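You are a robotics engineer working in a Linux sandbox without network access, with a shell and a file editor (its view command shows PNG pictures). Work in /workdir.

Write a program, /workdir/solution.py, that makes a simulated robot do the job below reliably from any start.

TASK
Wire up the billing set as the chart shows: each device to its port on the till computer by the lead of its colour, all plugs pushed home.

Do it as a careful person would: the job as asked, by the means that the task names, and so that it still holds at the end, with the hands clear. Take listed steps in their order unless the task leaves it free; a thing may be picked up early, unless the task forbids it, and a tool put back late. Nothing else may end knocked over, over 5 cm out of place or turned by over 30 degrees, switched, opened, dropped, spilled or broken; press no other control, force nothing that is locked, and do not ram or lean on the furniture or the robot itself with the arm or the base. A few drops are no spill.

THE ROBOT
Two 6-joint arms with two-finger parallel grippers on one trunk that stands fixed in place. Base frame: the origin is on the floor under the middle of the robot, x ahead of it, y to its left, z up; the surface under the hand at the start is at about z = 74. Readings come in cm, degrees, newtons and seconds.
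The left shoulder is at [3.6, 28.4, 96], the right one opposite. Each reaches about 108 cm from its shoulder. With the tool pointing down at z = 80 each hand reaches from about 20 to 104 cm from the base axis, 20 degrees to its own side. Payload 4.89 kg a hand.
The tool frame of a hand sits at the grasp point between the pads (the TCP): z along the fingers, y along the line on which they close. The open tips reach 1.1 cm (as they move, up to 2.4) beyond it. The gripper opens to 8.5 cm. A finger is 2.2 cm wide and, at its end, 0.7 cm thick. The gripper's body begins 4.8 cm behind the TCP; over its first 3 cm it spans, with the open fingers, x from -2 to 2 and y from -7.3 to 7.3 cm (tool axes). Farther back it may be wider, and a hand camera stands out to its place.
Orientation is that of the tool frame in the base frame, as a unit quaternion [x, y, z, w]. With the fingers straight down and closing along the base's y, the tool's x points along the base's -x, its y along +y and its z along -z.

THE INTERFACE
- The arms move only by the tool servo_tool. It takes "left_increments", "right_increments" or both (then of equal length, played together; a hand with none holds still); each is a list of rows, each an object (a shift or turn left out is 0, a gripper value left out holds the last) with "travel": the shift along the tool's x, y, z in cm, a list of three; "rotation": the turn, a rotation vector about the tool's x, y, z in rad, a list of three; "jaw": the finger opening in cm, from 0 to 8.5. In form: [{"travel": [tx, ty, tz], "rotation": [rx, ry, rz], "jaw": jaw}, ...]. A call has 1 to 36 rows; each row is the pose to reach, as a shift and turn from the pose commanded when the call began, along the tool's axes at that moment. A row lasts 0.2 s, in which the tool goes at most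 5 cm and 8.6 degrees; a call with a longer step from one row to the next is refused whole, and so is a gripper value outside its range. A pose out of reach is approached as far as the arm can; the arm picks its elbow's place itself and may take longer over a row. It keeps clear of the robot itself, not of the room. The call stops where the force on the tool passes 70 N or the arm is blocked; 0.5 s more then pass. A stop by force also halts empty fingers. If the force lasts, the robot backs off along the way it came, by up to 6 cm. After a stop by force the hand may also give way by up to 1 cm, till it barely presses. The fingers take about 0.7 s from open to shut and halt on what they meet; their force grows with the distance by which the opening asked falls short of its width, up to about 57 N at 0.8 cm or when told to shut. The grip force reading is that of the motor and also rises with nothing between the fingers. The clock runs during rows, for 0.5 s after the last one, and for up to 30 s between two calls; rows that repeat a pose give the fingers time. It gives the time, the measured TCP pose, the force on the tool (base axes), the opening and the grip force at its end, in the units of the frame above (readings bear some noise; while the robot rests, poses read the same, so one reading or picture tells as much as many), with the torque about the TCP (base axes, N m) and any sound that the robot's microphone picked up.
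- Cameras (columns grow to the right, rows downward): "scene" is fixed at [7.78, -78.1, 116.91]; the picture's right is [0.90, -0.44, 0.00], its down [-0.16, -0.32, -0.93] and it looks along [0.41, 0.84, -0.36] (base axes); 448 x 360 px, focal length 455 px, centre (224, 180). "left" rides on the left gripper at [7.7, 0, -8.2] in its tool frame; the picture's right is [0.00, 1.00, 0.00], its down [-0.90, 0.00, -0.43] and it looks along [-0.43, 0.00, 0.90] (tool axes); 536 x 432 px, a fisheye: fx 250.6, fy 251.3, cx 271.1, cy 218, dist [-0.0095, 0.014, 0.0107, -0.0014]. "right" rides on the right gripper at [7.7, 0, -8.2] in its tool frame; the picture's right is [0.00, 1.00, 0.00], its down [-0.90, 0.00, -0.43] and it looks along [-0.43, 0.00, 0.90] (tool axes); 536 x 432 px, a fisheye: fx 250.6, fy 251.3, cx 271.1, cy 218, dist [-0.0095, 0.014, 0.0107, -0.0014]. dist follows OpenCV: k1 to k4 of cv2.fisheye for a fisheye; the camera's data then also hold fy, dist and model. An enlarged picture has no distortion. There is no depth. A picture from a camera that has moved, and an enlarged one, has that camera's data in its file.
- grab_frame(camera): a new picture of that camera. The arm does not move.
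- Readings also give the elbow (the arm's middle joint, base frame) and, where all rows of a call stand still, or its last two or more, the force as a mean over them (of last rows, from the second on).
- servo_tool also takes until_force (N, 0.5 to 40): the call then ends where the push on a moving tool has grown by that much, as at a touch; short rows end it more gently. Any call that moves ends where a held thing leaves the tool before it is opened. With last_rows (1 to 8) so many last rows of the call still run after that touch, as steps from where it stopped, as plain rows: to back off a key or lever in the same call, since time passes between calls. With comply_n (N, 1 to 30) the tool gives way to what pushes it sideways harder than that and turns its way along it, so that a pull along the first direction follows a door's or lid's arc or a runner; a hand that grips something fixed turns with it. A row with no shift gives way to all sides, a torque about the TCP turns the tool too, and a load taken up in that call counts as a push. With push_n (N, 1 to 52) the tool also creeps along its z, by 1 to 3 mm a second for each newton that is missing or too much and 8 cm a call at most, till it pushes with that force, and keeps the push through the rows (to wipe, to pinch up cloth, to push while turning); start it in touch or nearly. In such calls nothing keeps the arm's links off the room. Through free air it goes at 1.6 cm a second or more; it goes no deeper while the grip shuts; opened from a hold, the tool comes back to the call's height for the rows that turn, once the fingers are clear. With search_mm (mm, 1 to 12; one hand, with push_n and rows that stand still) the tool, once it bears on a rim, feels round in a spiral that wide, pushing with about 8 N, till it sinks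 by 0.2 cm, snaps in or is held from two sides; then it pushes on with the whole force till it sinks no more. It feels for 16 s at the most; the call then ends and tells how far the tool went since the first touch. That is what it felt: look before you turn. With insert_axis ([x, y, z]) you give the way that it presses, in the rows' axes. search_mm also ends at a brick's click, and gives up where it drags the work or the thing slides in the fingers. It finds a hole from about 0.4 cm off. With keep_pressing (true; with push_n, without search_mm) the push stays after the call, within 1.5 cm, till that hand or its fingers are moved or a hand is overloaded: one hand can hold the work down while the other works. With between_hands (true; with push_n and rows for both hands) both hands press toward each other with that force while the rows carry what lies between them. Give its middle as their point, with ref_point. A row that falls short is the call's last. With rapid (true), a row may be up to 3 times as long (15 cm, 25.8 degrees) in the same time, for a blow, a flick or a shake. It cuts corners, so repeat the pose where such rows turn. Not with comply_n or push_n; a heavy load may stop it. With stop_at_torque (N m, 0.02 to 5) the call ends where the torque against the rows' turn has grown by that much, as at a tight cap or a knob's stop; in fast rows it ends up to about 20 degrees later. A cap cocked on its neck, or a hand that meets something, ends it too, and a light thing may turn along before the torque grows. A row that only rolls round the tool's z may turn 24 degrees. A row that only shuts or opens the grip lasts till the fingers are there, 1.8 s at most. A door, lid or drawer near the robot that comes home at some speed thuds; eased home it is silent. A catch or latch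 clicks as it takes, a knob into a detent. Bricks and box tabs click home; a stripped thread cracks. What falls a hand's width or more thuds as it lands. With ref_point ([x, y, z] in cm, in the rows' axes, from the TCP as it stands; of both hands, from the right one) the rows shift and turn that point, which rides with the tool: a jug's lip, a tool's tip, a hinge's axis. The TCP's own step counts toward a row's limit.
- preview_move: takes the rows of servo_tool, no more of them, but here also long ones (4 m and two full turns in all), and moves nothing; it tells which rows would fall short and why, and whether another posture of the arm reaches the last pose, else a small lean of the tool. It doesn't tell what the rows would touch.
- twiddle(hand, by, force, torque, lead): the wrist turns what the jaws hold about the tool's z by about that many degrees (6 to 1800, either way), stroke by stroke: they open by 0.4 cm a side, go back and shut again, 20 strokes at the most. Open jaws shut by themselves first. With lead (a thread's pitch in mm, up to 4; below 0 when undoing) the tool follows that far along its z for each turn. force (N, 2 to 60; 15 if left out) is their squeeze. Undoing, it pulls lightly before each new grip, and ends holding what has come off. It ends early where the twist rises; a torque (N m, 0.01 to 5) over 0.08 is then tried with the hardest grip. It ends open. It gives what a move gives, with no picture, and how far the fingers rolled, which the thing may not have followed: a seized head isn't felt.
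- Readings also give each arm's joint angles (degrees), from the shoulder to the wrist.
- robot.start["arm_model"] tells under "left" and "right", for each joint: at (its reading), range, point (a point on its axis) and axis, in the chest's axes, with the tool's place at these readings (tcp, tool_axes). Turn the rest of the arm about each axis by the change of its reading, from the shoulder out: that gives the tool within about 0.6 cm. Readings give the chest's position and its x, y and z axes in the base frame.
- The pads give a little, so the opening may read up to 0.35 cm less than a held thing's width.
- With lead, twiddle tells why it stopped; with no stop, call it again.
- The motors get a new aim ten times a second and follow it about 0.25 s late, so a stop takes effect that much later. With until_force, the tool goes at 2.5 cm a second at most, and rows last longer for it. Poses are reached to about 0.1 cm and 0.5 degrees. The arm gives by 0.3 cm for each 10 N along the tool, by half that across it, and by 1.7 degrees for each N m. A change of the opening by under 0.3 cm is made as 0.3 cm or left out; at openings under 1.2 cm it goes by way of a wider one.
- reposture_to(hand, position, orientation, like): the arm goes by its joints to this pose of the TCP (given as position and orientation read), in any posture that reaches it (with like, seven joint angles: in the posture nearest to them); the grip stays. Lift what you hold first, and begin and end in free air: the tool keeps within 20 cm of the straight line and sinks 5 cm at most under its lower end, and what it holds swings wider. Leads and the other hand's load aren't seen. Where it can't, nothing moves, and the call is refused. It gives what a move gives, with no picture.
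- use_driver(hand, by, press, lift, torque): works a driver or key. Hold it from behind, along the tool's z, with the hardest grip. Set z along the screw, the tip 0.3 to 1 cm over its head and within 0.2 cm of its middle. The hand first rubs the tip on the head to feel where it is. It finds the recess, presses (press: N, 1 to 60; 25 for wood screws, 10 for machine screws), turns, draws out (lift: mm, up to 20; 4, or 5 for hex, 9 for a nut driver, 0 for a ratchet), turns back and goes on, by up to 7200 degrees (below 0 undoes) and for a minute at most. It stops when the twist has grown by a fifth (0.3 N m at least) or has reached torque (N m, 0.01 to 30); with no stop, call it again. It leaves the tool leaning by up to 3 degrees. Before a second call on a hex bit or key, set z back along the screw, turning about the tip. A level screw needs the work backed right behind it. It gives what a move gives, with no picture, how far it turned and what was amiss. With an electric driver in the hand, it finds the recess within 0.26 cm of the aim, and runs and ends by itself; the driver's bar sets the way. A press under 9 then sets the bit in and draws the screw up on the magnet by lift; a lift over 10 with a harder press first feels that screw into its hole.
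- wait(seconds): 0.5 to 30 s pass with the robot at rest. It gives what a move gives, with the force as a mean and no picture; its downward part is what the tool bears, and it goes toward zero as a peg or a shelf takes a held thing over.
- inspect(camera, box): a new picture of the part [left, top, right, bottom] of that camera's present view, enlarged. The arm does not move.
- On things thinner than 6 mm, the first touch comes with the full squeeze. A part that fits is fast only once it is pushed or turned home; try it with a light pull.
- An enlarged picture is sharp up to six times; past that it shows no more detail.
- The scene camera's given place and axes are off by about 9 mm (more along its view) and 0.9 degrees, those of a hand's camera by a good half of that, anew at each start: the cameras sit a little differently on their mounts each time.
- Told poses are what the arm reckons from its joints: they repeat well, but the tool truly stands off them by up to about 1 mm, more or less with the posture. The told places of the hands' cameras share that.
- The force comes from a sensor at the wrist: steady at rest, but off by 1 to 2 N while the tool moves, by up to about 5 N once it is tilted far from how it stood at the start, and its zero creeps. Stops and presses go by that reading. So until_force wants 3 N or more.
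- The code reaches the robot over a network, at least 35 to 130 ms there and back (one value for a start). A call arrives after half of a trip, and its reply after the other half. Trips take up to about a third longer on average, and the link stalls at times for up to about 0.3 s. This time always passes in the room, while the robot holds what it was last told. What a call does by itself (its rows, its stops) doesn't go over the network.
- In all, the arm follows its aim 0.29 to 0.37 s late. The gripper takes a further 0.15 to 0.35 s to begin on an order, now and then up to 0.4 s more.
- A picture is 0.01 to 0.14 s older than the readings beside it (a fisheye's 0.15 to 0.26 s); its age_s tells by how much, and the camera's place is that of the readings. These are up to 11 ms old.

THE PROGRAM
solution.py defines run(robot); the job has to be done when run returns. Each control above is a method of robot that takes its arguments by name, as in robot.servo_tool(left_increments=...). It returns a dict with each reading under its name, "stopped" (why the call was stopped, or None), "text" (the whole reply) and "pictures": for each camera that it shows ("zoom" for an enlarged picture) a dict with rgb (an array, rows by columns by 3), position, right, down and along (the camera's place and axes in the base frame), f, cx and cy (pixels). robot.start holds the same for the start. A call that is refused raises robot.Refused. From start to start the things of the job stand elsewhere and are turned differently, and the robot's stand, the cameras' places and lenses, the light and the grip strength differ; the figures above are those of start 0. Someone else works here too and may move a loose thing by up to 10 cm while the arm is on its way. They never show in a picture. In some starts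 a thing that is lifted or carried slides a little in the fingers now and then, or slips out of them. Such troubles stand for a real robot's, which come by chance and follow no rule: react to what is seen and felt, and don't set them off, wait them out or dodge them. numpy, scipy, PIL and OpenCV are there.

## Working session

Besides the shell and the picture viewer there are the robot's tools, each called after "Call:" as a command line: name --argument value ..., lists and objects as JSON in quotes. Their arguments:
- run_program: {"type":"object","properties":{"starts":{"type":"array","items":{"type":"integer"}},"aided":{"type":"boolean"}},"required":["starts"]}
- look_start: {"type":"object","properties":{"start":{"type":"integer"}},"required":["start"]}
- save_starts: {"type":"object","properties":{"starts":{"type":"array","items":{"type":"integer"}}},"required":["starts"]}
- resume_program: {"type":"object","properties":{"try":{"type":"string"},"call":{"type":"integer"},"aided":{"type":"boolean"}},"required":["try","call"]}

Start 0 reads:
clock: 0.0
left_position: [65.68, 18.05, 104.66]
left_orientation: [0.0, 1.0, 0.0, 0.0]
left_contact_force: [0.0, 0.0, 0.0]
left_wrist_torque: [0.0, 0.0, 0.0]
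left_width: 8.51
left_grip_force: 0.0
left_joint angles: [9.8, 19.7, 0.0, 80.8, 100.5, 90.0, 9.8]
left_elbow: [20.0, 38.89, 136.01]
right_position: [49.56, -26.06, 106.62]
right_orientation: [-0.001, 1.0, 0.0, 0.0]
right_contact_force: [0.0, 0.0, 0.0]
right_wrist_torque: [0.0, 0.0, 0.0]
right_width: 8.51
right_grip_force: 0.0
right_joint angles: [3.3, -5.5, 0.0, 106.5, 101.0, 90.0, 3.2]
right_elbow: [1.9, -41.5, 138.29]
chest position: [-0.01, -0.02, 96.02]
chest axes: [[1.0, 0.0, 0.0], [0.0, 1.0, 0.0], [0.0, 0.0, 1.0]]
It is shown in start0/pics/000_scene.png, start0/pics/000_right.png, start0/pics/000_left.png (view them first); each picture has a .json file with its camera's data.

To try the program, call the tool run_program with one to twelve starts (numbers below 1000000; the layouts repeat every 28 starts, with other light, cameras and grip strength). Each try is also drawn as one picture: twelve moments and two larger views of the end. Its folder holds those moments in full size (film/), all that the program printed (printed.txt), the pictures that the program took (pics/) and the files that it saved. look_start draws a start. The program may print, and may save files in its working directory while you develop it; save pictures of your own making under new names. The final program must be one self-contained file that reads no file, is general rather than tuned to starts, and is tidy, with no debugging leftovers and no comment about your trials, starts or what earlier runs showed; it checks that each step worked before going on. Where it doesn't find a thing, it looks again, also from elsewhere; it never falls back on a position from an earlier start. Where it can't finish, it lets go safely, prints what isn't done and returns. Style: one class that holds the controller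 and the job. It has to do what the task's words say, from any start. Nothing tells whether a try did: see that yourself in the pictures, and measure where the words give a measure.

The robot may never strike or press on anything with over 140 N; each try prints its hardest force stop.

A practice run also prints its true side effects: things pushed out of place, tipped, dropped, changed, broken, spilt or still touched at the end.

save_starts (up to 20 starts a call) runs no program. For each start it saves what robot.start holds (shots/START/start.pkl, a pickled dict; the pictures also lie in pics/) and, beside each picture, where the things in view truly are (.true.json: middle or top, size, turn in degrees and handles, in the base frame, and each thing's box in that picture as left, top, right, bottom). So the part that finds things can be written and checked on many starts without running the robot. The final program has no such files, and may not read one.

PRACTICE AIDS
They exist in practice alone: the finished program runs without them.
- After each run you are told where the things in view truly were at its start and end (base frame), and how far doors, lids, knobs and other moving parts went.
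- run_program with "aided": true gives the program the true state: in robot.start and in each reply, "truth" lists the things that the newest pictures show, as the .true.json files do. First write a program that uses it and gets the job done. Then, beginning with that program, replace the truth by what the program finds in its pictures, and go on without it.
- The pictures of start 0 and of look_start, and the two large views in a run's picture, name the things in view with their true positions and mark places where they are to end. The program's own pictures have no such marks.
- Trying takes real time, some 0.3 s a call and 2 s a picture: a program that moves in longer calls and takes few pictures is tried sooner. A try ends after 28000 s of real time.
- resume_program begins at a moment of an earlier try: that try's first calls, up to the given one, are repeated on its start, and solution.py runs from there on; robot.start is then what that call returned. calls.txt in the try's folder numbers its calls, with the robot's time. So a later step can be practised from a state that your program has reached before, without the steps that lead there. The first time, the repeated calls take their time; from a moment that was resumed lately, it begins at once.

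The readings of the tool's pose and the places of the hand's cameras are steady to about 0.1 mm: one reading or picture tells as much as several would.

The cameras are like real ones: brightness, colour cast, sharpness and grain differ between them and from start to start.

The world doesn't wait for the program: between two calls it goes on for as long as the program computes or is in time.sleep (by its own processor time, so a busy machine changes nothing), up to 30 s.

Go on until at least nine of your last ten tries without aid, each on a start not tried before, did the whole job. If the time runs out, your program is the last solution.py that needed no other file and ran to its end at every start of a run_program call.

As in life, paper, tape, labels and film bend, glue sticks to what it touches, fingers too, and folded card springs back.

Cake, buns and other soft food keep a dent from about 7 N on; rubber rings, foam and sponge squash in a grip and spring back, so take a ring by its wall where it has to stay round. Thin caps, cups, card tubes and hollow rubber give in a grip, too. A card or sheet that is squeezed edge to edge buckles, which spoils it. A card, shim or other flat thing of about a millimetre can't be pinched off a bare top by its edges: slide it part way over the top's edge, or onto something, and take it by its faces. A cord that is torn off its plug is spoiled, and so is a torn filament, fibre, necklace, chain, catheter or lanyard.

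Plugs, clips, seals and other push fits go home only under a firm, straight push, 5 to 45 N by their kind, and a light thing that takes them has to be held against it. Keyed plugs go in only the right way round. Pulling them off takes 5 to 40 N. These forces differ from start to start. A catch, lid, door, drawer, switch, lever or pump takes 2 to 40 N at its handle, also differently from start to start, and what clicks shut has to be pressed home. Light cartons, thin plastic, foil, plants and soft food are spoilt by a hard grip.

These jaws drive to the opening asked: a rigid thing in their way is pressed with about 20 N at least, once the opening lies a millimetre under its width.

```bash
cd /workdir; ls -laR . | head -50; cat start0/pics/*.json; nproc; free -g; python3 -V; pip list 2>/dev/null
```

```text
.:
total 16
drwxr-xr-x  4 agent agent 4096 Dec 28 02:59 .
drwxr-xr-x 22 root  root  4096 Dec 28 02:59 ..
drwxr-xr-x  2 agent agent 4096 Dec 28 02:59 pics
drwxr-xr-x  3 agent agent 4096 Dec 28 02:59 start0

./pics:
total 8
drwxr-xr-x 2 agent agent 4096 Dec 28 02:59 .
drwxr-xr-x 4 agent agent 4096 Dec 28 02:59 ..

./start0:
total 12
drwxr-xr-x 3 agent agent 4096 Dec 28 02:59 .
drwxr-xr-x 4 agent agent 4096 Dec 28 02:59 ..
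drwxr-xr-x 2 agent agent 4096 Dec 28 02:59 pics

./start0/pics:
total 876
drwxr-xr-x 2 agent agent   4096 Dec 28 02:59 .
drwxr-xr-x 3 agent agent   4096 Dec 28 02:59 ..
-rw-r--r-- 1 agent agent    269 Jan  1  1970 000_left.json
-rw-r--r-- 1 agent agent 295808 Jan  1  1970 000_left.png
-rw-r--r-- 1 agent agent    270 Jan  1  1970 000_right.json
-rw-r--r-- 1 agent agent 306175 Jan  1  1970 000_right.png
-rw-r--r-- 1 agent agent    191 Jan  1  1970 000_scene.json
-rw-r--r-- 1 agent agent 269071 Jan  1  1970 000_scene.png
{"position": [58.0, 18.07, 112.72], "right": [0.0007, 1.0, -0.001], "down": [0.9034, -0.0003, 0.4289], "along": [0.4289, -0.0012, -0.9034], "f": 250.6, "cx": 271.1, "cy": 218.0, "fy": 251.3, "dist": [-0.0095, 0.014, 0.0107, -0.0014], "model": "fisheye", "age_s": 0.231}{"position": [41.94, -26.12, 114.74], "right": [-0.0005, 1.0, 0.0001], "down": [0.9034, 0.0004, 0.4288], "along": [0.4288, 0.0003, -0.9034], "f": 250.6, "cx": 271.1, "cy": 218.0, "fy": 251.3, "dist": [-0.0095, 0.014, 0.0107, -0.0014], "model": "fisheye", "age_s": 0.161}{"position": [7.78, -78.1, 116.91], "right": [0.898, -0.44, 0.0], "down": [-0.1571, -0.3206, -0.9341], "along": [0.411, 0.8388, -0.3571], "f": 455.3, "cx": 224.0, "cy": 180.0, "age_s": 0.099}2
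               total        used        free      shared  buff/cache   available
Mem:               3           0           3           0           0           3
Swap:              0           0           0
Python 3.13.15
```

View /workdir/start0/pics/000_scene.png

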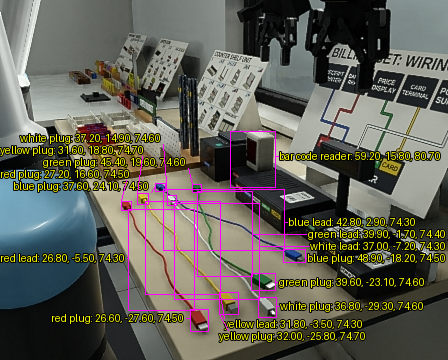

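View /workdir/start0/pics/000_right.png

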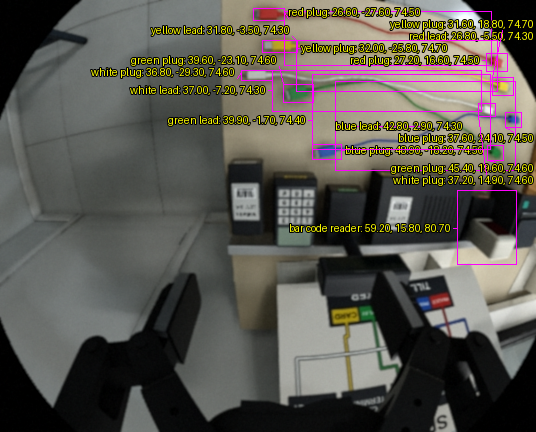

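View /workdir/start0/pics/000_left.png

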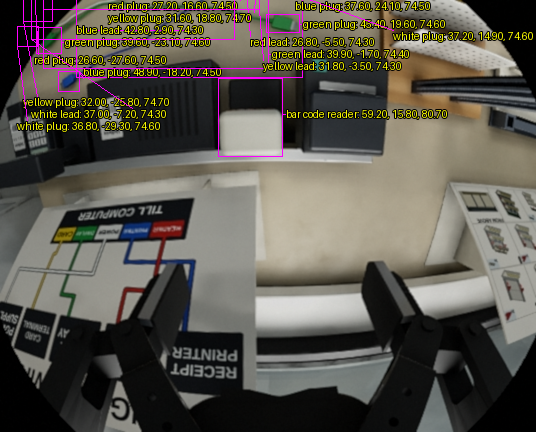

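Call:
save_starts --starts '[0,1,2,3,4,5,6,7,8,9,10,11,12,13]'

```text
shots/0: start.pkl, pics/000_scene.true.json, pics/000_right.true.json, pics/000_left.true.json
shots/1: start.pkl, pics/000_scene.true.json, pics/000_right.true.json, pics/000_left.true.json
shots/2: start.pkl, pics/000_scene.true.json, pics/000_right.true.json, pics/000_left.true.json
shots/3: start.pkl, pics/000_scene.true.json, pics/000_right.true.json, pics/000_left.true.json
shots/4: start.pkl, pics/000_scene.true.json, pics/000_right.true.json, pics/000_left.true.json
shots/5: start.pkl, pics/000_scene.true.json, pics/000_right.true.json, pics/000_left.true.json
shots/6: start.pkl, pics/000_scene.true.json, pics/000_right.true.json, pics/000_left.true.json
shots/7: start.pkl, pics/000_scene.true.json, pics/000_right.true.json, pics/000_left.true.json
shots/8: start.pkl, pics/000_scene.true.json, pics/000_right.true.json, pics/000_left.true.json
shots/9: start.pkl, pics/000_scene.true.json, pics/000_right.true.json, pics/000_left.true.json
shots/10: start.pkl, pics/000_scene.true.json, pics/000_right.true.json, pics/000_left.true.json
shots/11: start.pkl, pics/000_scene.true.json, pics/000_right.true.json, pics/000_left.true.json
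shots/12: start.pkl, pics/000_scene.true.json, pics/000_right.true.json, pics/000_left.true.json
shots/13: start.pkl, pics/000_scene.true.json, pics/000_right.true.json, pics/000_left.true.json
```

Call:
look_start --start 1

```text
clock: 0.0
left_position: [54.13, 14.78, 108.51]
left_orientation: [-0.001, 1.0, 0.0, 0.0]
left_contact_force: [0.0, 0.0, 0.0]
left_wrist_torque: [0.0, 0.0, 0.0]
left_width: 8.52
left_grip_force: 0.0
left_joint angles: [15.5, 6.5, 0.0, 91.5, 98.1, 90.0, 15.6]
left_elbow: [10.51, 40.01, 138.2]
right_position: [54.69, -26.73, 106.75]
right_orientation: [0.001, 1.0, 0.0, 0.001]
right_contact_force: [0.0, 0.0, 0.0]
right_wrist_torque: [0.0, 0.0, 0.0]
right_width: 8.52
right_grip_force: 0.2
right_joint angles: [2.2, 1.0, 0.0, 100.1, 101.2, 90.0, 2.2]
right_elbow: [6.71, -41.29, 138.49]
chest position: [0.01, -0.01, 95.99]
chest axes: [[1.0, 0.0, 0.0], [0.0, 1.0, 0.0], [0.0, 0.0, 1.0]]
pictures: runs/002_start1/pics/000_scene.png, runs/002_start1/pics/000_right.png, runs/002_start1/pics/000_left.png
```

```bash
cd /workdir; ls -R shots/0 runs; cat shots/0/pics/000_scene.true.json; echo; python3 -c "
import pickle
d=pickle.load(open('shots/0/start.pkl','rb'))
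for k,v in d.items():
    if k!='pictures': print(k,':',v)
for k,v in d['pictures'].items(): print(k,{a:(b if a!='rgb' else b.shape) for a,b in v.items()})
"; python3 -c "
import numpy, scipy, cv2, PIL; print(numpy.__version__, scipy.__version__, cv2.__version__, PIL.__version__)
try:
    import matplotlib; print('mpl')
except Exception as e: print(e)
try:
    import sklearn; print('skl')
except Exception as e: print(e)
try:
    import torch; print('torch')
except Exception as e: print(e)
"; fc-list | head; which gcc g++
```

```text
runs:
002_start1

runs/002_start1:
pics

runs/002_start1/pics:
000_left.json
000_left.png
000_right.json
000_right.png
000_scene.json
000_scene.png

shots/0:
pics
start.pkl

shots/0/pics:
000_left.json
000_left.png
000_left.true.json
000_right.json
000_right.png
000_right.true.json
000_scene.json
000_scene.png
000_scene.true.json
{"time_s": 0.0, "things": [{"name": "blue lead", "centre": [42.8, 2.9, 74.3], "corners": [[37.7, 22.0, 74.5], [48.4, -16.2, 74.5], [48.4, -16.2, 74.5], [37.7, 22.0, 74.5]], "top_z": 74.5, "box": [163, 189, 284, 250]}, {"name": "blue plug", "centre": [37.6, 24.1, 74.5], "size": [1.7, 1.1, 4.6], "yaw": 5.0, "tilt": 90, "foot_top_z": [74.0, 75.1], "box": [155, 183, 165, 191]}, {"name": "blue plug", "centre": [48.9, -18.2, 74.5], "size": [1.7, 1.1, 4.6], "yaw": -166.0, "tilt": 90, "foot_top_z": [74.0, 75.1], "box": [283, 249, 305, 262]}, {"name": "red lead", "centre": [26.8, -5.5, 74.3], "corners": [[27.2, 14.5, 74.5], [26.6, -25.5, 74.5], [26.6, -25.5, 74.5], [27.2, 14.5, 74.5]], "top_z": 74.5, "box": [128, 209, 194, 310]}, {"name": "red plug", "centre": [27.2, 16.6, 74.5], "size": [1.7, 1.1, 4.6], "yaw": -1.0, "tilt": 90, "foot_top_z": [74.0, 75.1], "box": [121, 201, 131, 210]}, {"name": "red plug", "centre": [26.6, -27.6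, 74.5], "size": [1.7, 1.1, 4.6], "yaw": 179.0, "tilt": 90, "foot_top_z": [74.0, 75.1], "box": [190, 309, 208, 331]}, {"name": "green lead", "centre": [39.9, -1.7, 74.4], "corners": [[39.0, -21.1, 74.6], [39.0, -21.1, 74.6], [44.8, 17.6, 74.6], [44.8, 17.6, 74.6]], "top_z": 74.6, "box": [197, 191, 252, 276]}, {"name": "green plug", "centre": [45.4, 19.6, 74.6], "size": [2.0, 1.2, 4.6], "yaw": -15.0, "tilt": 90, "foot_top_z": [74.0, 75.2], "box": [192, 184, 201, 192]}, {"name": "green plug", "centre": [39.6, -23.1, 74.6], "size": [2.0, 1.2, 4.6], "yaw": -164.0, "tilt": 90, "foot_top_z": [74.0, 75.2], "box": [251, 273, 275, 290]}, {"name": "yellow lead", "centre": [31.8, -3.5, 74.3], "corners": [[31.6, 16.5, 74.7], [32.0, -23.5, 74.7], [32.0, -23.5, 74.7], [31.6, 16.5, 74.7]], "top_z": 74.7, "box": [145, 201, 220, 294]}, {"name": "yellow plug", "centre": [31.6, 18.8, 74.7], "size": [1.6, 1.4, 5.0], "yaw": 1.0, "tilt": 90, "foot_top_z": [74.0, 75.4], "box": [137, 193, 148, 204]}, {"name": "yellow plug", "centre": [32.0, -25.8, 74.7], "size": [1.6, 1.4, 5.0], "yaw": -179.0, "tilt": 90, "foot_top_z": [74.0, 75.4], "box": [219, 292, 238, 314]}, {"name": "white lead", "centre": [37.0, -7.2, 74.3], "corners": [[37.2, 12.8, 74.6], [36.8, -27.2, 74.6], [36.8, -27.2, 74.6], [37.2, 12.8, 74.6]], "top_z": 74.7, "box": [174, 203, 259, 299]}, {"name": "white plug", "centre": [37.2, 14.9, 74.6], "size": [1.3, 1.3, 4.6], "yaw": -1.0, "tilt": 90, "foot_top_z": [74.0, 75.3], "box": [167, 195, 176, 205]}, {"name": "white plug", "centre": [36.8, -29.3, 74.6], "size": [1.3, 1.3, 4.6], "yaw": 179.0, "tilt": 90, "foot_top_z": [74.0, 75.3], "box": [258, 297, 276, 317]}, {"name": "bar code reader", "centre": [59.2, 15.8, 80.7], "size": [7.0, 9.5, 13.5], "yaw": -90.0, "tilt": 0, "foot_top_z": [74.0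, 87.5], "box": [230, 131, 275, 187]}]}
stopped : None
text : clock: 0.0
left_position: [65.68, 18.05, 104.66]
left_orientation: [0.0, 1.0, 0.0, 0.0]
left_contact_force: [0.0, 0.0, 0.0]
left_wrist_torque: [0.0, 0.0, 0.0]
left_width: 8.51
left_grip_force: 0.0
left_joint angles: [9.8, 19.7, 0.0, 80.8, 100.5, 90.0, 9.8]
left_elbow: [20.0, 38.89, 136.01]
right_position: [49.56, -26.06, 106.62]
right_orientation: [-0.001, 1.0, 0.0, 0.0]
right_contact_force: [0.0, 0.0, 0.0]
right_wrist_torque: [0.0, 0.0, 0.0]
right_width: 8.51
right_grip_force: 0.0
right_joint angles: [3.3, -5.5, 0.0, 106.5, 101.0, 90.0, 3.2]
right_elbow: [1.9, -41.5, 138.29]
chest position: [-0.01, -0.02, 96.02]
chest axes: [[1.0, 0.0, 0.0], [0.0, 1.0, 0.0], [0.0, 0.0, 1.0]]
clock : 0.0
left_position : [65.68, 18.05, 104.66]
left_orientation : [0.0, 1.0, 0.0, 0.0]
left_contact_force : [0.0, 0.0, 0.0]
left_wrist_torque : [0.0, 0.0, 0.0]
left_width : 8.51
left_grip_force : 0.0
left_joint angles : [9.8, 19.7, 0.0, 80.8, 100.5, 90.0, 9.8]
left_elbow : [20.0, 38.89, 136.01]
right_position : [49.56, -26.06, 106.62]
right_orientation : [-0.001, 1.0, 0.0, 0.0]
right_contact_force : [0.0, 0.0, 0.0]
right_wrist_torque : [0.0, 0.0, 0.0]
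right_width : 8.51
right_grip_force : 0.0
right_joint angles : [3.3, -5.5, 0.0, 106.5, 101.0, 90.0, 3.2]
right_elbow : [1.9, -41.5, 138.29]
chest position : [-0.01, -0.02, 96.02]
chest axes : [[1.0, 0.0, 0.0], [0.0, 1.0, 0.0], [0.0, 0.0, 1.0]]
arm_model : {'left': {'at': [9.84, 19.74, 0.0, 80.78, 100.47, 89.97, 9.84], 'range': [[-170.0, 170.0], [-95.0, 112.0], [0.0, 0.0], [2.0, 164.0], [-66.0, 273.0], [-170.0, 170.0], [-175.0, 175.0]], 'point': [[6.0, 42.0, 0.0], [3.64, 28.4, 0.0], [3.64, 28.4, 0.0], [20.02, 38.86, 40.0], [58.0, 32.27, 32.85], [55.83, 19.76, 32.85], [65.67, 18.05, 22.84]], 'axis': [[0.0, 0.0, -1.0], [0.1709, 0.9853, 0.0], [0.0, 0.0, 0.0], [0.1709, 0.9853, 0.0], [-0.1709, -0.9853, 0.0], [0.9853, -0.1709, -0.0008], [0.0008, 0.0004, 1.0]], 'slides': [False, False, False, False, False, False, False], 'tcp': [65.66, 18.04, 8.64], 'tool_axes': [[-1.0, 0.0, 0.0008], [0.0, 1.0, -0.0004], [-0.0008, -0.0004, -1.0]]}, 'right': {'at': [3.3, -5.47, 0.0, 106.5, 100.99, 89.96, 3.22], 'range': [[-170.0, 170.0], [-95.0, 112.0], [0.0, 0.0], [2.0, 164.0], [-66.0, 273.0], [-170.0, 170.0], [-175.0, 175.0]], 'point': [[6.0, -42.0, 0.0], [5.21, -28.22, 0.0], [5.21, -28.22, 0.0], [1.92, -41.53, 42.31], [40.33, -39.32, 34.8], [39.6, -26.64, 34.8], [49.57, -26.06, 24.8]], 'axis': [[0.0, 0.0, 1.0], [-0.0575, 0.9983, 0.0], [0.0, 0.0, 0.0], [-0.0575, 0.9983, 0.0], [0.0575, -0.9983, 0.0], [-0.9983, -0.0575, 0.0008], [-0.0008, 0.0006, -1.0]], 'slides': [False, False, False, False, False, False, False], 'tcp': [49.56, -26.05, 10.59], 'tool_axes': [[-1.0, -0.0014, 0.0008], [-0.0014, 1.0, 0.0006], [-0.0008, 0.0006, -1.0]]}}
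scene {'position': array([  7.78, -78.1 , 116.91]), 'right': array([ 0.898, -0.44 ,  0.   ]), 'down': array([-0.1571, -0.3206, -0.9341]), 'along': array([ 0.411 ,  0.8388, -0.3571]), 'f': 455.3, 'cx': 224.0, 'cy': 180.0, 'age_s': 0.099, 'rgb': (360, 448, 3)}
right {'position': array([ 41.94, -26.12, 114.74]), 'right': array([-5.e-04,  1.e+00,  1.e-04]), 'down': array([9.034e-01, 4.000e-04, 4.288e-01]), 'along': array([ 4.288e-01,  3.000e-04, -9.034e-01]), 'f': 250.6, 'cx': 271.1, 'cy': 218.0, 'fy': 251.3, 'dist': array([-0.0095,  0.014 ,  0.0107, -0.0014]), 'model': 'fisheye', 'age_s': 0.161, 'rgb': (432, 536, 3)}
left {'position': array([ 58.  ,  18.07, 112.72]), 'right': array([ 7.e-04,  1.e+00, -1.e-03]), 'down': array([ 9.034e-01, -3.000e-04,  4.289e-01]), 'along': array([ 0.4289, -0.0012, -0.9034]), 'f': 250.6, 'cx': 271.1, 'cy': 218.0, 'fy': 251.3, 'dist': array([-0.0095,  0.014 ,  0.0107, -0.0014]), 'model': 'fisheye', 'age_s': 0.231, 'rgb': (432, 536, 3)}
2.3.5 1.16.1 4.12.0 12.3.0
No module named 'matplotlib'
No module named 'sklearn'
No module named 'torch'bash: fc-list: command not found
which: no gcc in (/usr/local/sbin:/usr/local/bin:/usr/sbin:/usr/bin:/sbin:/bin)
which: no g++ in (/usr/local/sbin:/usr/local/bin:/usr/sbin:/usr/bin:/sbin:/bin)
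```

View /workdir/runs/002_start1/pics/000_scene.png

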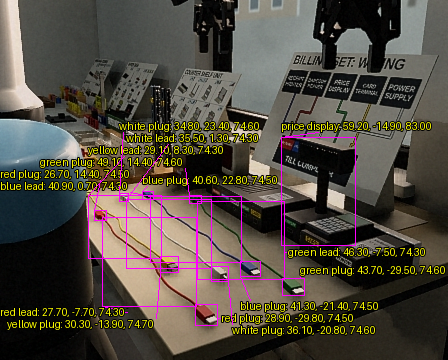

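```bash
cd /workdir; mkdir -p view; cat > mont.py <<'E'
import sys, cv2, numpy as np
def mont(files, out, cols=3, scale=1.0):
    ims=[cv2.imread(f) if isinstance(f,str) else f for f in files]
    ims=[cv2.resize(i,None,fx=scale,fy=scale,interpolation=cv2.INTER_CUBIC if scale>1 else cv2.INTER_AREA) for i in ims]
    h=max(i.shape[0] for i in ims); w=max(i.shape[1] for i in ims)
    rows=(len(ims)+cols-1)//cols
    M=np.zeros((rows*h,cols*w,3),np.uint8)
    for k,i in enumerate(ims):
        M[(k//cols)*h:(k//cols)*h+i.shape[0],(k%cols)*w:(k%cols)*w+i.shape[1]]=i
    cv2.imwrite(out,M)
if __name__=='__main__':
    mont(sys.argv[4:],sys.argv[1],int(sys.argv[2]),float(sys.argv[3]))
E
python3 mont.py view/a.png 4 1.0 shots/{0,1,2,3,4,5,6,7,8,9,10,11}/pics/000_scene.png; python3 mont.py view/b.png 1 2.5 shots/0/pics/000_scene.png
```

```text
(no output)
```

View /workdir/view/a.png

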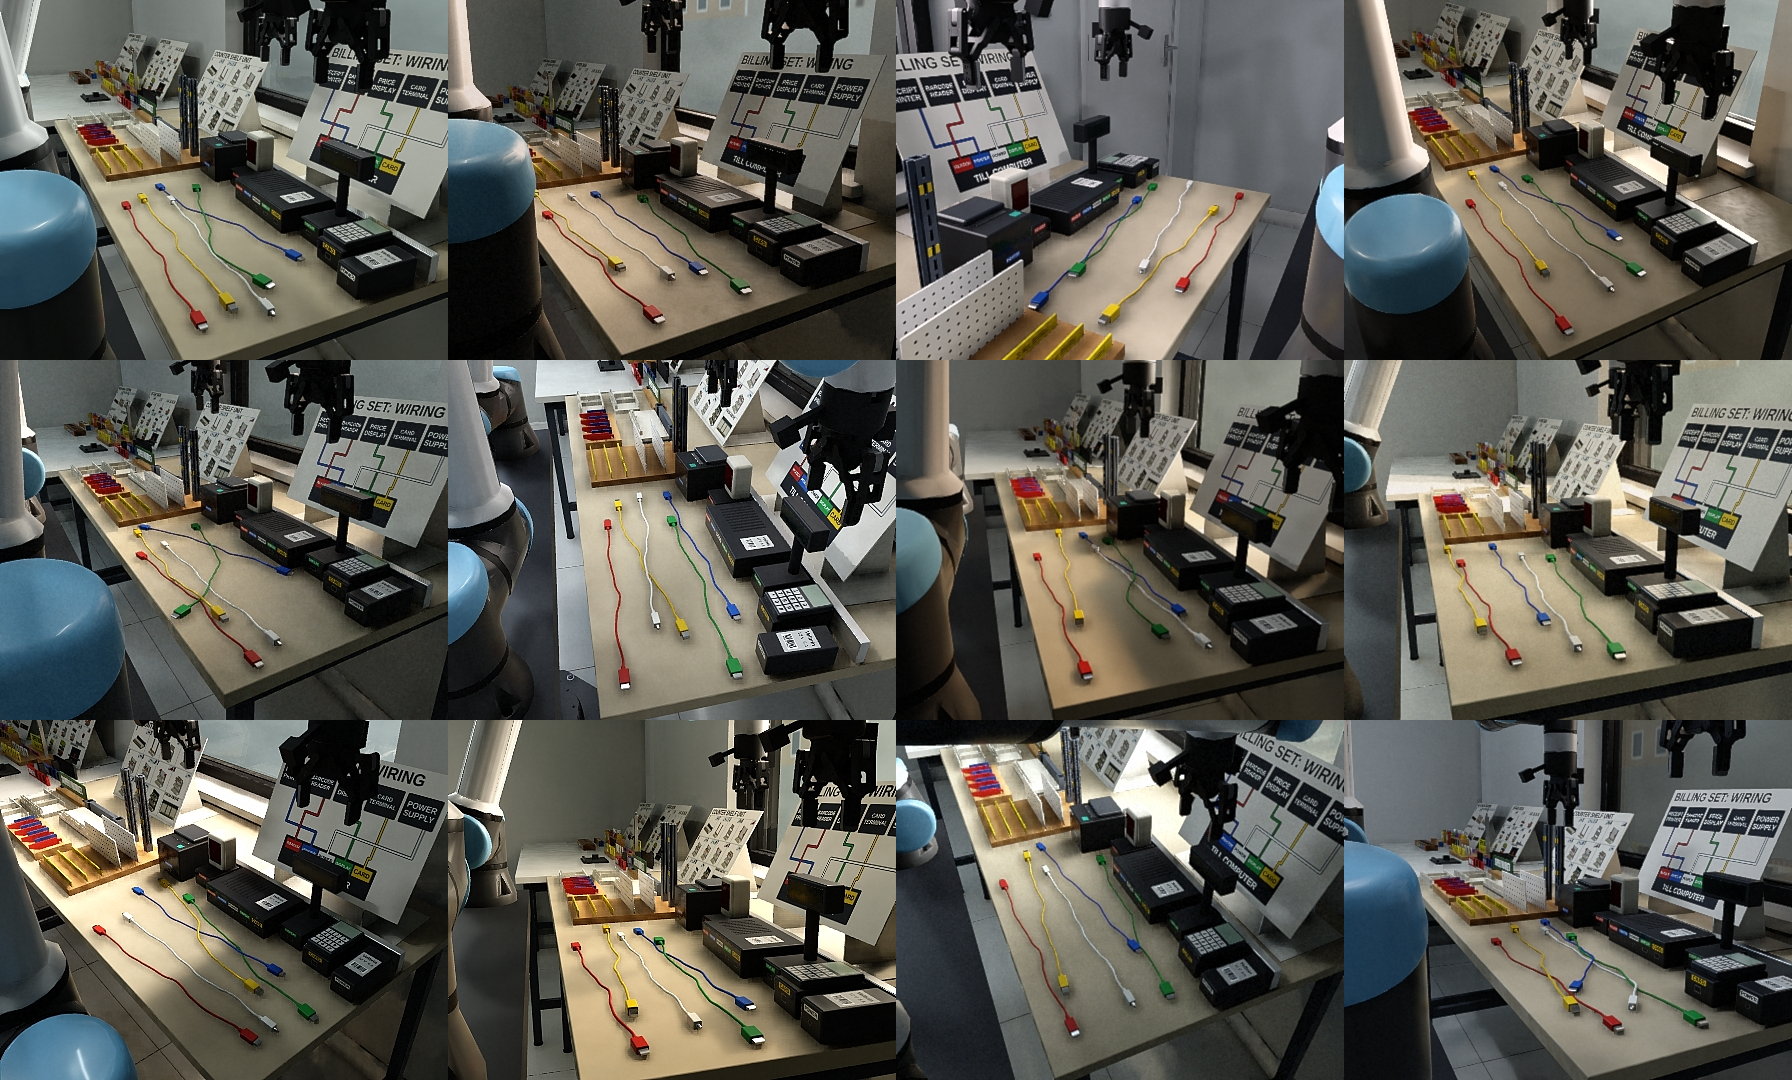

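View /workdir/view/b.png

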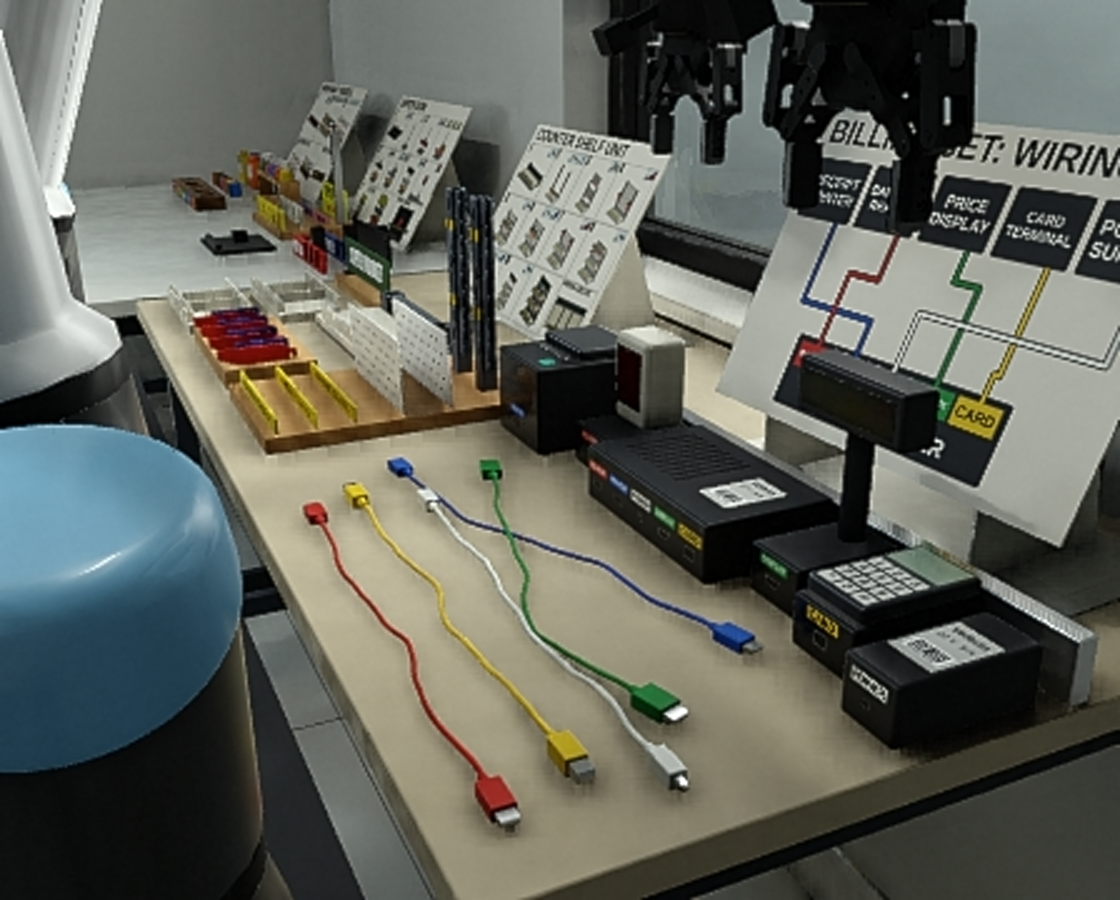

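Call:
save_starts --starts '[14,15,16,17,18,19,20,21,22,23,24,25,26,27]'

```text
shots/14: start.pkl, pics/000_scene.true.json, pics/000_right.true.json, pics/000_left.true.json
shots/15: start.pkl, pics/000_scene.true.json, pics/000_right.true.json, pics/000_left.true.json
shots/16: start.pkl, pics/000_scene.true.json, pics/000_right.true.json, pics/000_left.true.json
shots/17: start.pkl, pics/000_scene.true.json, pics/000_right.true.json, pics/000_left.true.json
shots/18: start.pkl, pics/000_scene.true.json, pics/000_right.true.json, pics/000_left.true.json
shots/19: start.pkl, pics/000_scene.true.json, pics/000_right.true.json, pics/000_left.true.json
shots/20: start.pkl, pics/000_scene.true.json, pics/000_right.true.json, pics/000_left.true.json
shots/21: start.pkl, pics/000_scene.true.json, pics/000_right.true.json, pics/000_left.true.json
shots/22: start.pkl, pics/000_scene.true.json, pics/000_right.true.json, pics/000_left.true.json
shots/23: start.pkl, pics/000_scene.true.json, pics/000_right.true.json, pics/000_left.true.json
shots/24: start.pkl, pics/000_scene.true.json, pics/000_right.true.json, pics/000_left.true.json
shots/25: start.pkl, pics/000_scene.true.json, pics/000_right.true.json, pics/000_left.true.json
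shots/26: start.pkl, pics/000_scene.true.json, pics/000_right.true.json, pics/000_left.true.json
shots/27: start.pkl, pics/000_scene.true.json, pics/000_right.true.json, pics/000_left.true.json
```

```bash
cd /workdir; python3 - <<'E'
import json,glob,pickle
for s in range(28):
    T={}
    for c in ('scene','left','right'):
        for t in json.load(open(f'shots/{s}/pics/000_{c}.true.json'))['things']:
            T[(t['name'],tuple(t['centre']))]=t
    d=pickle.load(open(f'shots/{s}/start.pkl','rb'))
    print(s,d['left_position'],d['right_position'],d['chest position'],d['pictures']['scene']['position'])
    print('   ',' '.join(f"{t['name'][0]}({t['centre'][0]:.0f},{t['centre'][1]:.0f},{t['centre'][2]:.1f},{t['yaw']:.0f},{t['tilt']})" for k,t in T.items() if 'plug' in k[0]))
    print('   ',[(t['name'],t['centre'],t.get('size'),t.get('yaw')) for k,t in T.items() if 'plug' not in k[0] and 'lead' not in k[0]])
E
```

```text
0 [65.68, 18.05, 104.66] [49.56, -26.06, 106.62] [-0.01, -0.02, 96.02] [  7.78 -78.1  116.91]
    b(38,24,74.5,5,90) b(49,-18,74.5,-166,90) r(27,17,74.5,-1,90) r(27,-28,74.5,179,90) g(45,20,74.6,-15,90) g(40,-23,74.6,-164,90) y(32,19,74.7,1,90) y(32,-26,74.7,-179,90) w(37,15,74.6,-1,90) w(37,-29,74.6,179,90)
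    [('bar code reader', [59.2, 15.8, 80.7], [7.0, 9.5, 13.5], -90.0)]
1 [54.13, 14.78, 108.51] [54.69, -26.73, 106.75] [0.01, -0.01, 95.99] [  4.2  -76.45 108.62]
    b(41,23,74.5,1,90) b(41,-21,74.5,-179,90) r(27,14,74.5,3,90) r(29,-30,74.5,-177,90) g(49,14,74.6,-7,90) g(44,-30,74.6,173,90) y(28,31,74.7,3,90) y(30,-14,74.7,-177,90) w(35,23,74.6,2,90) w(36,-21,74.6,-178,90)
    [('price display', [59.2, -14.9, 83.0], [12.0, 9.5, 18.0], -90.0)]
2 [57.36, 31.53, 106.33] [64.9, -17.26, 101.92] [0.01, -0.01, 96.0] [ 10.74  82.44 115.24]
    b(48,36,74.5,7,90) b(54,-8,74.5,-173,90) r(31,21,74.5,3,90) r(33,-23,74.5,-177,90) g(48,26,74.6,8,90) g(54,-18,74.6,-171,90) y(37,34,74.7,-2,90) y(36,-11,74.7,178,90) w(39,19,74.6,10,90) w(46,-24,74.6,-170,90)
    [('price display', [64.2, -9.9, 83.0], [12.0, 9.5, 18.0], -90.0)]
3 [61.9, 19.53, 102.51] [52.97, -30.39, 104.41] [0.0, 0.0, 95.99] [  2.1  -82.19 124.67]
    b(38,24,74.5,9,90) b(48,-19,74.5,-177,90) r(26,8,74.5,0,90) r(27,-36,74.5,-180,90) g(44,14,74.6,6,90) g(45,-30,74.6,-172,90) y(32,23,74.7,-2,90) y(30,-22,74.7,178,90) w(36,13,74.6,2,90) w(38,-31,74.6,-178,90)
    [('receipt printer', [55.1, 21.5, 79.3], [10.5, 12.5, 10.7], -93.0)]
4 [57.86, 34.98, 105.04] [54.53, -12.93, 105.04] [-0.01, 0.02, 95.98] [  5.6 -69.  116.9]
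    b(38,35,74.5,-148,90) b(55,-5,74.5,19,90) r(31,18,74.5,10,90) r(34,-26,74.5,-179,90) g(50,28,74.6,-5,90) g(30,-9,74.6,113,88) y(34,32,74.7,-1,90) y(35,-13,74.8,-175,86) w(38,21,74.6,2,90) w(40,-23,74.6,-178,90)
    [('slotted upright', [58.5, 45.8, 86.2], [3.4, 2.0, 23.2], -90.0)]
5 [55.49, 7.72, 102.74] [55.64, -39.73, 104.19] [0.0, 0.01, 96.0] [ 24.27 -84.36 133.95]
    b(45,15,74.5,4,90) b(48,-29,74.5,-176,90) r(29,5,74.5,-3,90) r(26,-39,74.5,177,90) g(44,3,74.6,2,90) g(44,-41,74.6,179,90) y(32,13,74.7,-1,90) y(38,-31,74.7,-174,90) w(38,16,74.6,-5,90) w(34,-28,74.6,-179,90)
    [('bar code reader', [59.1, 5.8, 80.7], [7.0, 9.5, 13.5], -90.0)]
6 [52.7, 19.29, 102.17] [58.7, -33.96, 99.95] [-0.02, 0.0, 96.01] [ 17.97 -80.71 114.55]
    b(41,26,74.5,9,90) b(48,-17,74.5,-171,90) r(27,15,74.5,1,90) r(28,-29,74.5,-179,90) g(46,20,74.6,12,90) g(42,-23,74.6,-170,90) y(34,30,74.7,-6,90) y(30,-15,74.7,174,90) w(41,16,74.6,9,90) w(48,-28,74.6,-171,90)
    [('power supply', [57.3, -31.8, 76.4], [5.2, 12.0, 4.8], -87.0)]
7 [71.61, 29.53, 101.03] [52.35, -20.03, 103.53] [0.02, 0.01, 96.01] [ 18.94 -87.46 108.29]
    b(37,28,74.5,1,90) b(38,-16,74.5,-179,90) r(29,17,74.5,3,90) r(31,-27,74.5,-177,90) g(48,14,74.6,-4,90) g(45,-30,74.6,176,90) y(27,28,74.7,2,90) y(28,-16,74.7,-178,90) w(42,18,74.6,-2,90) w(40,-26,74.6,178,90)
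    [('price display', [59.2, -14.9, 83.0], [12.0, 9.5, 18.0], -90.0)]
8 [57.46, 15.51, 106.67] [53.91, -29.69, 109.55] [0.01, 0.01, 96.0] [  0.79 -70.46 135.15]
    b(46,20,74.5,6,90) b(51,-24,74.6,-172,89) r(31,11,74.5,8,90) r(36,-33,74.5,-172,90) g(53,9,74.6,-8,90) g(48,-35,74.6,177,90) y(53,19,74.7,-3,90) y(45,-24,74.7,-177,90) w(38,11,74.6,4,90) w(41,-33,74.6,-176,90)
    [('bar code reader', [64.2, 10.8, 80.7], [7.0, 9.5, 13.5], -90.0)]
9 [66.54, 22.22, 102.98] [55.53, -27.07, 101.99] [0.0, 0.01, 95.99] [ 19.99 -83.48 104.88]
    b(40,23,74.5,8,90) b(48,-20,74.5,-171,90) r(26,16,74.5,6,90) r(30,-28,74.5,-174,90) g(43,14,74.6,-3,88) g(45,-30,74.6,-178,90) y(34,27,74.7,-3,90) y(31,-17,74.7,177,90) w(36,20,74.6,4,90) w(38,-24,74.6,-176,90)
    [('price display', [59.2, -14.9, 83.0], [12.0, 9.5, 18.0], -90.0)]
10 [47.48, 36.07, 106.36] [55.61, -7.1, 102.71] [-0.01, -0.01, 96.01] [ 16.64 -61.1  140.17]
    b(39,39,74.5,9,90) b(46,-4,74.5,-171,90) r(26,27,74.5,2,90) r(28,-17,74.5,-178,90) g(51,27,74.6,-6,90) g(46,-17,74.6,174,90) y(34,36,74.7,-6,90) y(29,-8,74.7,174,90) w(37,28,74.6,3,90) w(39,-16,74.6,-177,90)
    [('price display', [59.2, -4.9, 83.0], [12.0, 9.5, 18.0], -90.0)]
11 [55.07, 32.85, 100.07] [54.27, -14.0, 109.59] [-0.02, 0.01, 96.01] [  8.15 -69.86 106.7 ]
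    b(54,39,74.5,-3,90) b(42,-1,74.6,136,91) r(38,28,74.5,0,90) r(41,-15,74.5,179,90) g(54,25,74.6,-12,89) g(53,-19,74.6,178,90) y(45,36,74.7,-8,90) y(38,-8,74.7,174,90) w(51,32,74.6,-1,90) w(47,-11,74.7,142,88)
    [('receipt printer', [65.1, 37.0, 79.3], [10.5, 12.5, 10.7], -93.0)]
12 [56.86, 20.02, 110.83] [52.73, -18.99, 100.68] [0.02, -0.01, 96.0] [ 21.22 -81.15 108.63]
    b(39,29,74.5,12,90) b(48,-14,74.6,-167,88) r(26,13,74.5,2,90) r(28,-31,74.5,-178,90) g(44,20,74.6,4,90) g(47,-24,74.6,-176,90) y(31,22,74.7,9,90) y(40,-21,74.7,177,90) w(36,15,74.6,-3,90) w(34,-29,74.6,178,90)
    [('price display', [59.2, -14.9, 83.0], [12.0, 9.5, 18.0], -90.0)]
13 [60.13, 24.52, 109.05] [52.38, -19.96, 99.93] [-0.0, -0.01, 96.02] [  4.39 -69.28 111.02]
    b(48,31,74.5,13,90) b(57,-12,74.5,-174,90) r(35,26,74.5,1,90) r(36,-18,74.5,-179,90) g(54,21,74.9,-4,90) g(50,-23,74.6,175,90) y(41,20,74.7,-3,90) y(39,-25,74.7,177,90) w(57,32,74.6,-16,90) w(45,-10,74.6,167,90)
    [('card terminal', [66.7, -18.7, 76.9], [6.8, 11.5, 5.9], -88.0)]
14 [53.28, 17.38, 108.41] [66.82, -25.32, 100.13] [-0.01, -0.0, 96.0] [  6.53 -76.21 112.74]
    b(42,31,74.5,-12,90) b(51,-11,74.5,-165,90) r(27,17,74.5,0,90) r(27,-27,74.5,180,90) g(47,13,74.6,-17,89) g(40,-30,74.6,174,90) y(37,31,74.7,-9,90) y(29,-13,74.7,171,90) w(38,19,74.6,13,90) w(47,-24,74.6,-159,90)
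    [('price display', [59.2, -14.9, 83.0], [12.0, 9.5, 18.0], -90.0)]
15 [54.37, 13.72, 109.28] [53.32, -32.82, 108.72] [0.01, -0.01, 96.0] [  9.75 -78.44 110.48]
    b(57,25,74.5,-1,90) b(56,-19,74.5,179,90) r(36,12,74.5,0,90) r(35,-32,74.5,180,90) g(54,14,74.6,-5,90) g(50,-30,74.6,175,90) y(48,22,74.7,1,90) y(42,-22,74.7,178,90) w(45,10,74.7,0,89) w(43,-35,74.6,178,90)
    [('receipt printer', [66.6, 21.2, 79.3], [10.5, 12.5, 10.7], -91.0)]
16 [68.89, 22.2, 102.8] [56.78, -21.46, 103.1] [0.01, 0.01, 96.0] [ 12.92  76.11 116.19]
    b(43,26,74.5,-3,90) b(41,-19,74.5,177,90) r(28,17,74.5,-2,90) r(26,-27,74.5,178,90) g(47,14,74.6,1,90) g(48,-30,74.6,-179,90) y(32,24,74.7,-1,90) y(31,-21,74.7,179,90) w(35,13,74.6,5,90) w(39,-31,74.6,-175,90)
    [('price display', [59.2, -14.9, 83.0], [12.0, 9.5, 18.0], -90.0)]
17 [52.56, 43.12, 103.93] [54.66, -12.44, 108.62] [0.02, 0.0, 96.0] [ 25.98 -70.5  115.71]
    b(52,34,74.5,0,90) b(53,-10,74.5,-180,90) r(34,30,74.6,-10,88) r(32,-14,74.5,177,90) g(49,25,74.6,-7,90) g(44,-19,74.6,176,90) y(33,38,74.7,1,90) y(34,-6,74.7,-179,90) w(42,33,74.6,6,90) w(46,-11,74.7,-175,89)
    [('slotted upright', [58.5, 50.8, 86.2], [3.4, 2.0, 23.2], -90.0)]
18 [54.32, 13.87, 109.78] [48.96, -33.54, 107.85] [0.01, -0.0, 96.0] [ 11.81 -80.36 122.19]
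    b(51,19,74.5,16,90) b(54,-25,74.5,-176,90) r(34,11,74.5,1,90) r(35,-33,74.5,-179,90) g(50,10,74.6,6,90) g(51,-34,74.6,-179,90) y(34,23,74.7,4,90) y(38,-21,74.7,-176,90) w(41,12,74.6,2,90) w(42,-33,74.6,-178,90)
    [('bar code reader', [64.2, 10.8, 80.7], [7.0, 9.5, 13.5], -90.0)]
19 [55.72, 5.98, 103.2] [48.64, -45.94, 105.82] [0.01, -0.02, 95.98] [  1.5  -89.32 109.79]
    b(44,16,74.5,6,90) b(49,-28,74.5,-174,90) r(27,12,74.5,-3,90) r(25,-32,74.5,177,90) g(43,7,74.6,-2,90) g(42,-37,74.6,178,90) y(37,16,74.7,-7,90) y(31,-28,74.7,173,90) w(36,6,74.6,1,90) w(38,-38,74.6,-179,90)
    [('bar code reader', [56.8, 6.3, 80.7], [7.0, 9.5, 13.5], -93.0)]
20 [53.37, 17.07, 107.23] [60.51, -29.56, 101.38] [0.0, -0.01, 96.02] [  3.28  58.77 144.03]
    b(41,27,74.5,0,90) b(41,-17,74.5,180,90) r(23,19,74.5,20,90) r(27,-25,74.5,177,90) g(48,16,74.6,-4,90) g(45,-28,74.6,176,90) y(29,29,74.7,2,90) y(31,-16,74.7,-178,90) w(35,19,74.6,4,90) w(38,-26,74.6,-176,90)
    [('price display', [59.2, -14.9, 83.0], [12.0, 9.5, 18.0], -90.0)]
21 [52.2, 20.51, 109.59] [62.47, -20.93, 105.19] [-0.01, -0.01, 95.99] [  3.31  75.63 110.05]
    b(48,32,74.5,2,90) b(49,-12,74.5,177,90) r(36,30,74.5,-2,90) r(35,-14,74.5,178,90) g(54,25,74.6,-5,90) g(50,-19,74.6,165,90) y(41,35,74.7,0,90) y(41,-10,74.7,-180,90) w(43,23,74.6,-1,90) w(42,-21,74.6,179,90)
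    [('price display', [69.2, -9.9, 83.0], [12.0, 9.5, 18.0], -90.0)]
22 [57.6, 21.65, 105.17] [55.07, -33.4, 108.72] [0.01, 0.0, 96.0] [ 32.04   7.86 176.9 ]
    b(49,22,74.5,9,90) b(56,-22,74.5,-171,90) r(35,9,74.5,5,90) r(39,-35,74.5,-175,90) g(52,10,74.6,0,89) g(52,-34,74.6,179,90) y(40,24,74.7,4,90) y(43,-20,74.7,-176,90) w(44,14,74.6,5,90) w(47,-30,74.6,-175,90)
    [('slotted upright', [63.5, 35.8, 86.2], [3.4, 2.0, 23.2], -90.0)]
23 [54.19, 14.47, 110.04] [62.52, -33.78, 108.82] [-0.01, 0.0, 96.0] [ 22.23 -28.8  176.38]
    b(44,30,74.5,3,90) b(47,-14,74.5,-177,90) r(28,18,74.5,5,90) r(32,-26,74.5,-175,90) g(47,16,74.6,-15,89) g(43,-28,74.6,180,90) y(38,27,74.7,-6,90) y(33,-18,74.7,174,90) w(38,16,74.6,-3,90) w(38,-28,74.6,-178,90)
    [('bar code reader', [59.1, 15.8, 80.7], [7.0, 9.5, 13.5], -90.0)]
24 [50.11, 32.98, 102.79] [55.3, -9.12, 101.08] [-0.0, -0.01, 95.99] [ 22.03 -70.89 113.56]
    b(44,39,74.5,8,90) b(51,-5,74.5,-172,90) r(36,27,74.6,-20,89) r(32,-17,74.5,178,90) g(50,32,74.6,4,90) g(53,-12,74.6,-176,90) y(32,36,74.7,4,90) y(37,-8,74.7,-173,90) w(40,30,74.6,1,90) w(40,-14,74.6,-179,90)
    [('price display', [64.2, -4.9, 83.0], [12.0, 9.5, 18.0], -90.0)]
25 [54.06, 14.78, 107.62] [55.27, -32.45, 107.34] [0.0, -0.01, 95.99] [  3.15 -79.8  108.22]
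    b(39,19,74.5,0,90) b(38,-25,74.5,180,90) r(27,15,74.5,5,90) r(31,-29,74.5,-175,90) g(45,16,74.6,-3,90) g(43,-28,74.6,177,90) y(28,23,74.7,5,90) y(32,-21,74.7,-175,90) w(35,17,74.6,0,90) w(35,-28,74.6,-180,90)
    [('bar code reader', [59.1, 15.8, 80.7], [7.0, 9.5, 13.5], -90.0)]
26 [53.38, 17.08, 109.75] [60.01, -27.6, 101.39] [0.01, 0.01, 95.99] [ 18.06  83.1  108.59]
    b(46,27,74.5,-13,90) b(43,-17,74.5,176,90) r(33,15,74.5,-4,90) r(30,-29,74.5,176,90) g(47,20,74.6,-5,90) g(44,-24,74.6,177,90) y(40,28,74.7,-8,90) y(34,-17,74.7,172,90) w(41,18,74.6,-4,90) w(38,-26,74.6,176,90)
    [('price display', [64.2, -14.9, 83.0], [12.0, 9.5, 18.0], -90.0)]
27 [67.11, 33.1, 103.05] [53.94, -15.09, 105.84] [-0.01, 0.01, 96.0] [  9.4   71.63 134.24]
    b(48,32,74.5,-6,90) b(43,-12,74.5,174,90) r(40,30,74.5,-6,90) r(32,-14,74.5,169,90) g(51,28,74.6,-1,90) g(50,-16,74.6,179,90) y(36,22,74.7,-5,90) y(36,-23,74.7,179,90) w(40,19,74.6,2,90) w(42,-25,74.6,-178,90)
    [('slotted upright', [58.5, 45.8, 86.2], [3.4, 2.0, 23.2], -90.0)]
```

```bash
cd /workdir; python3 mont.py view/a.png 4 1.0 shots/{12,13,14,15,16,17,18,19,20,21,22,23,24,25,26,27}/pics/000_scene.png; python3 mont.py view/b.png 4 0.9 shots/{0,1,2,3,4,5,6,7,8,9,10,11}/pics/000_left.png
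```

```text
(no output)
```

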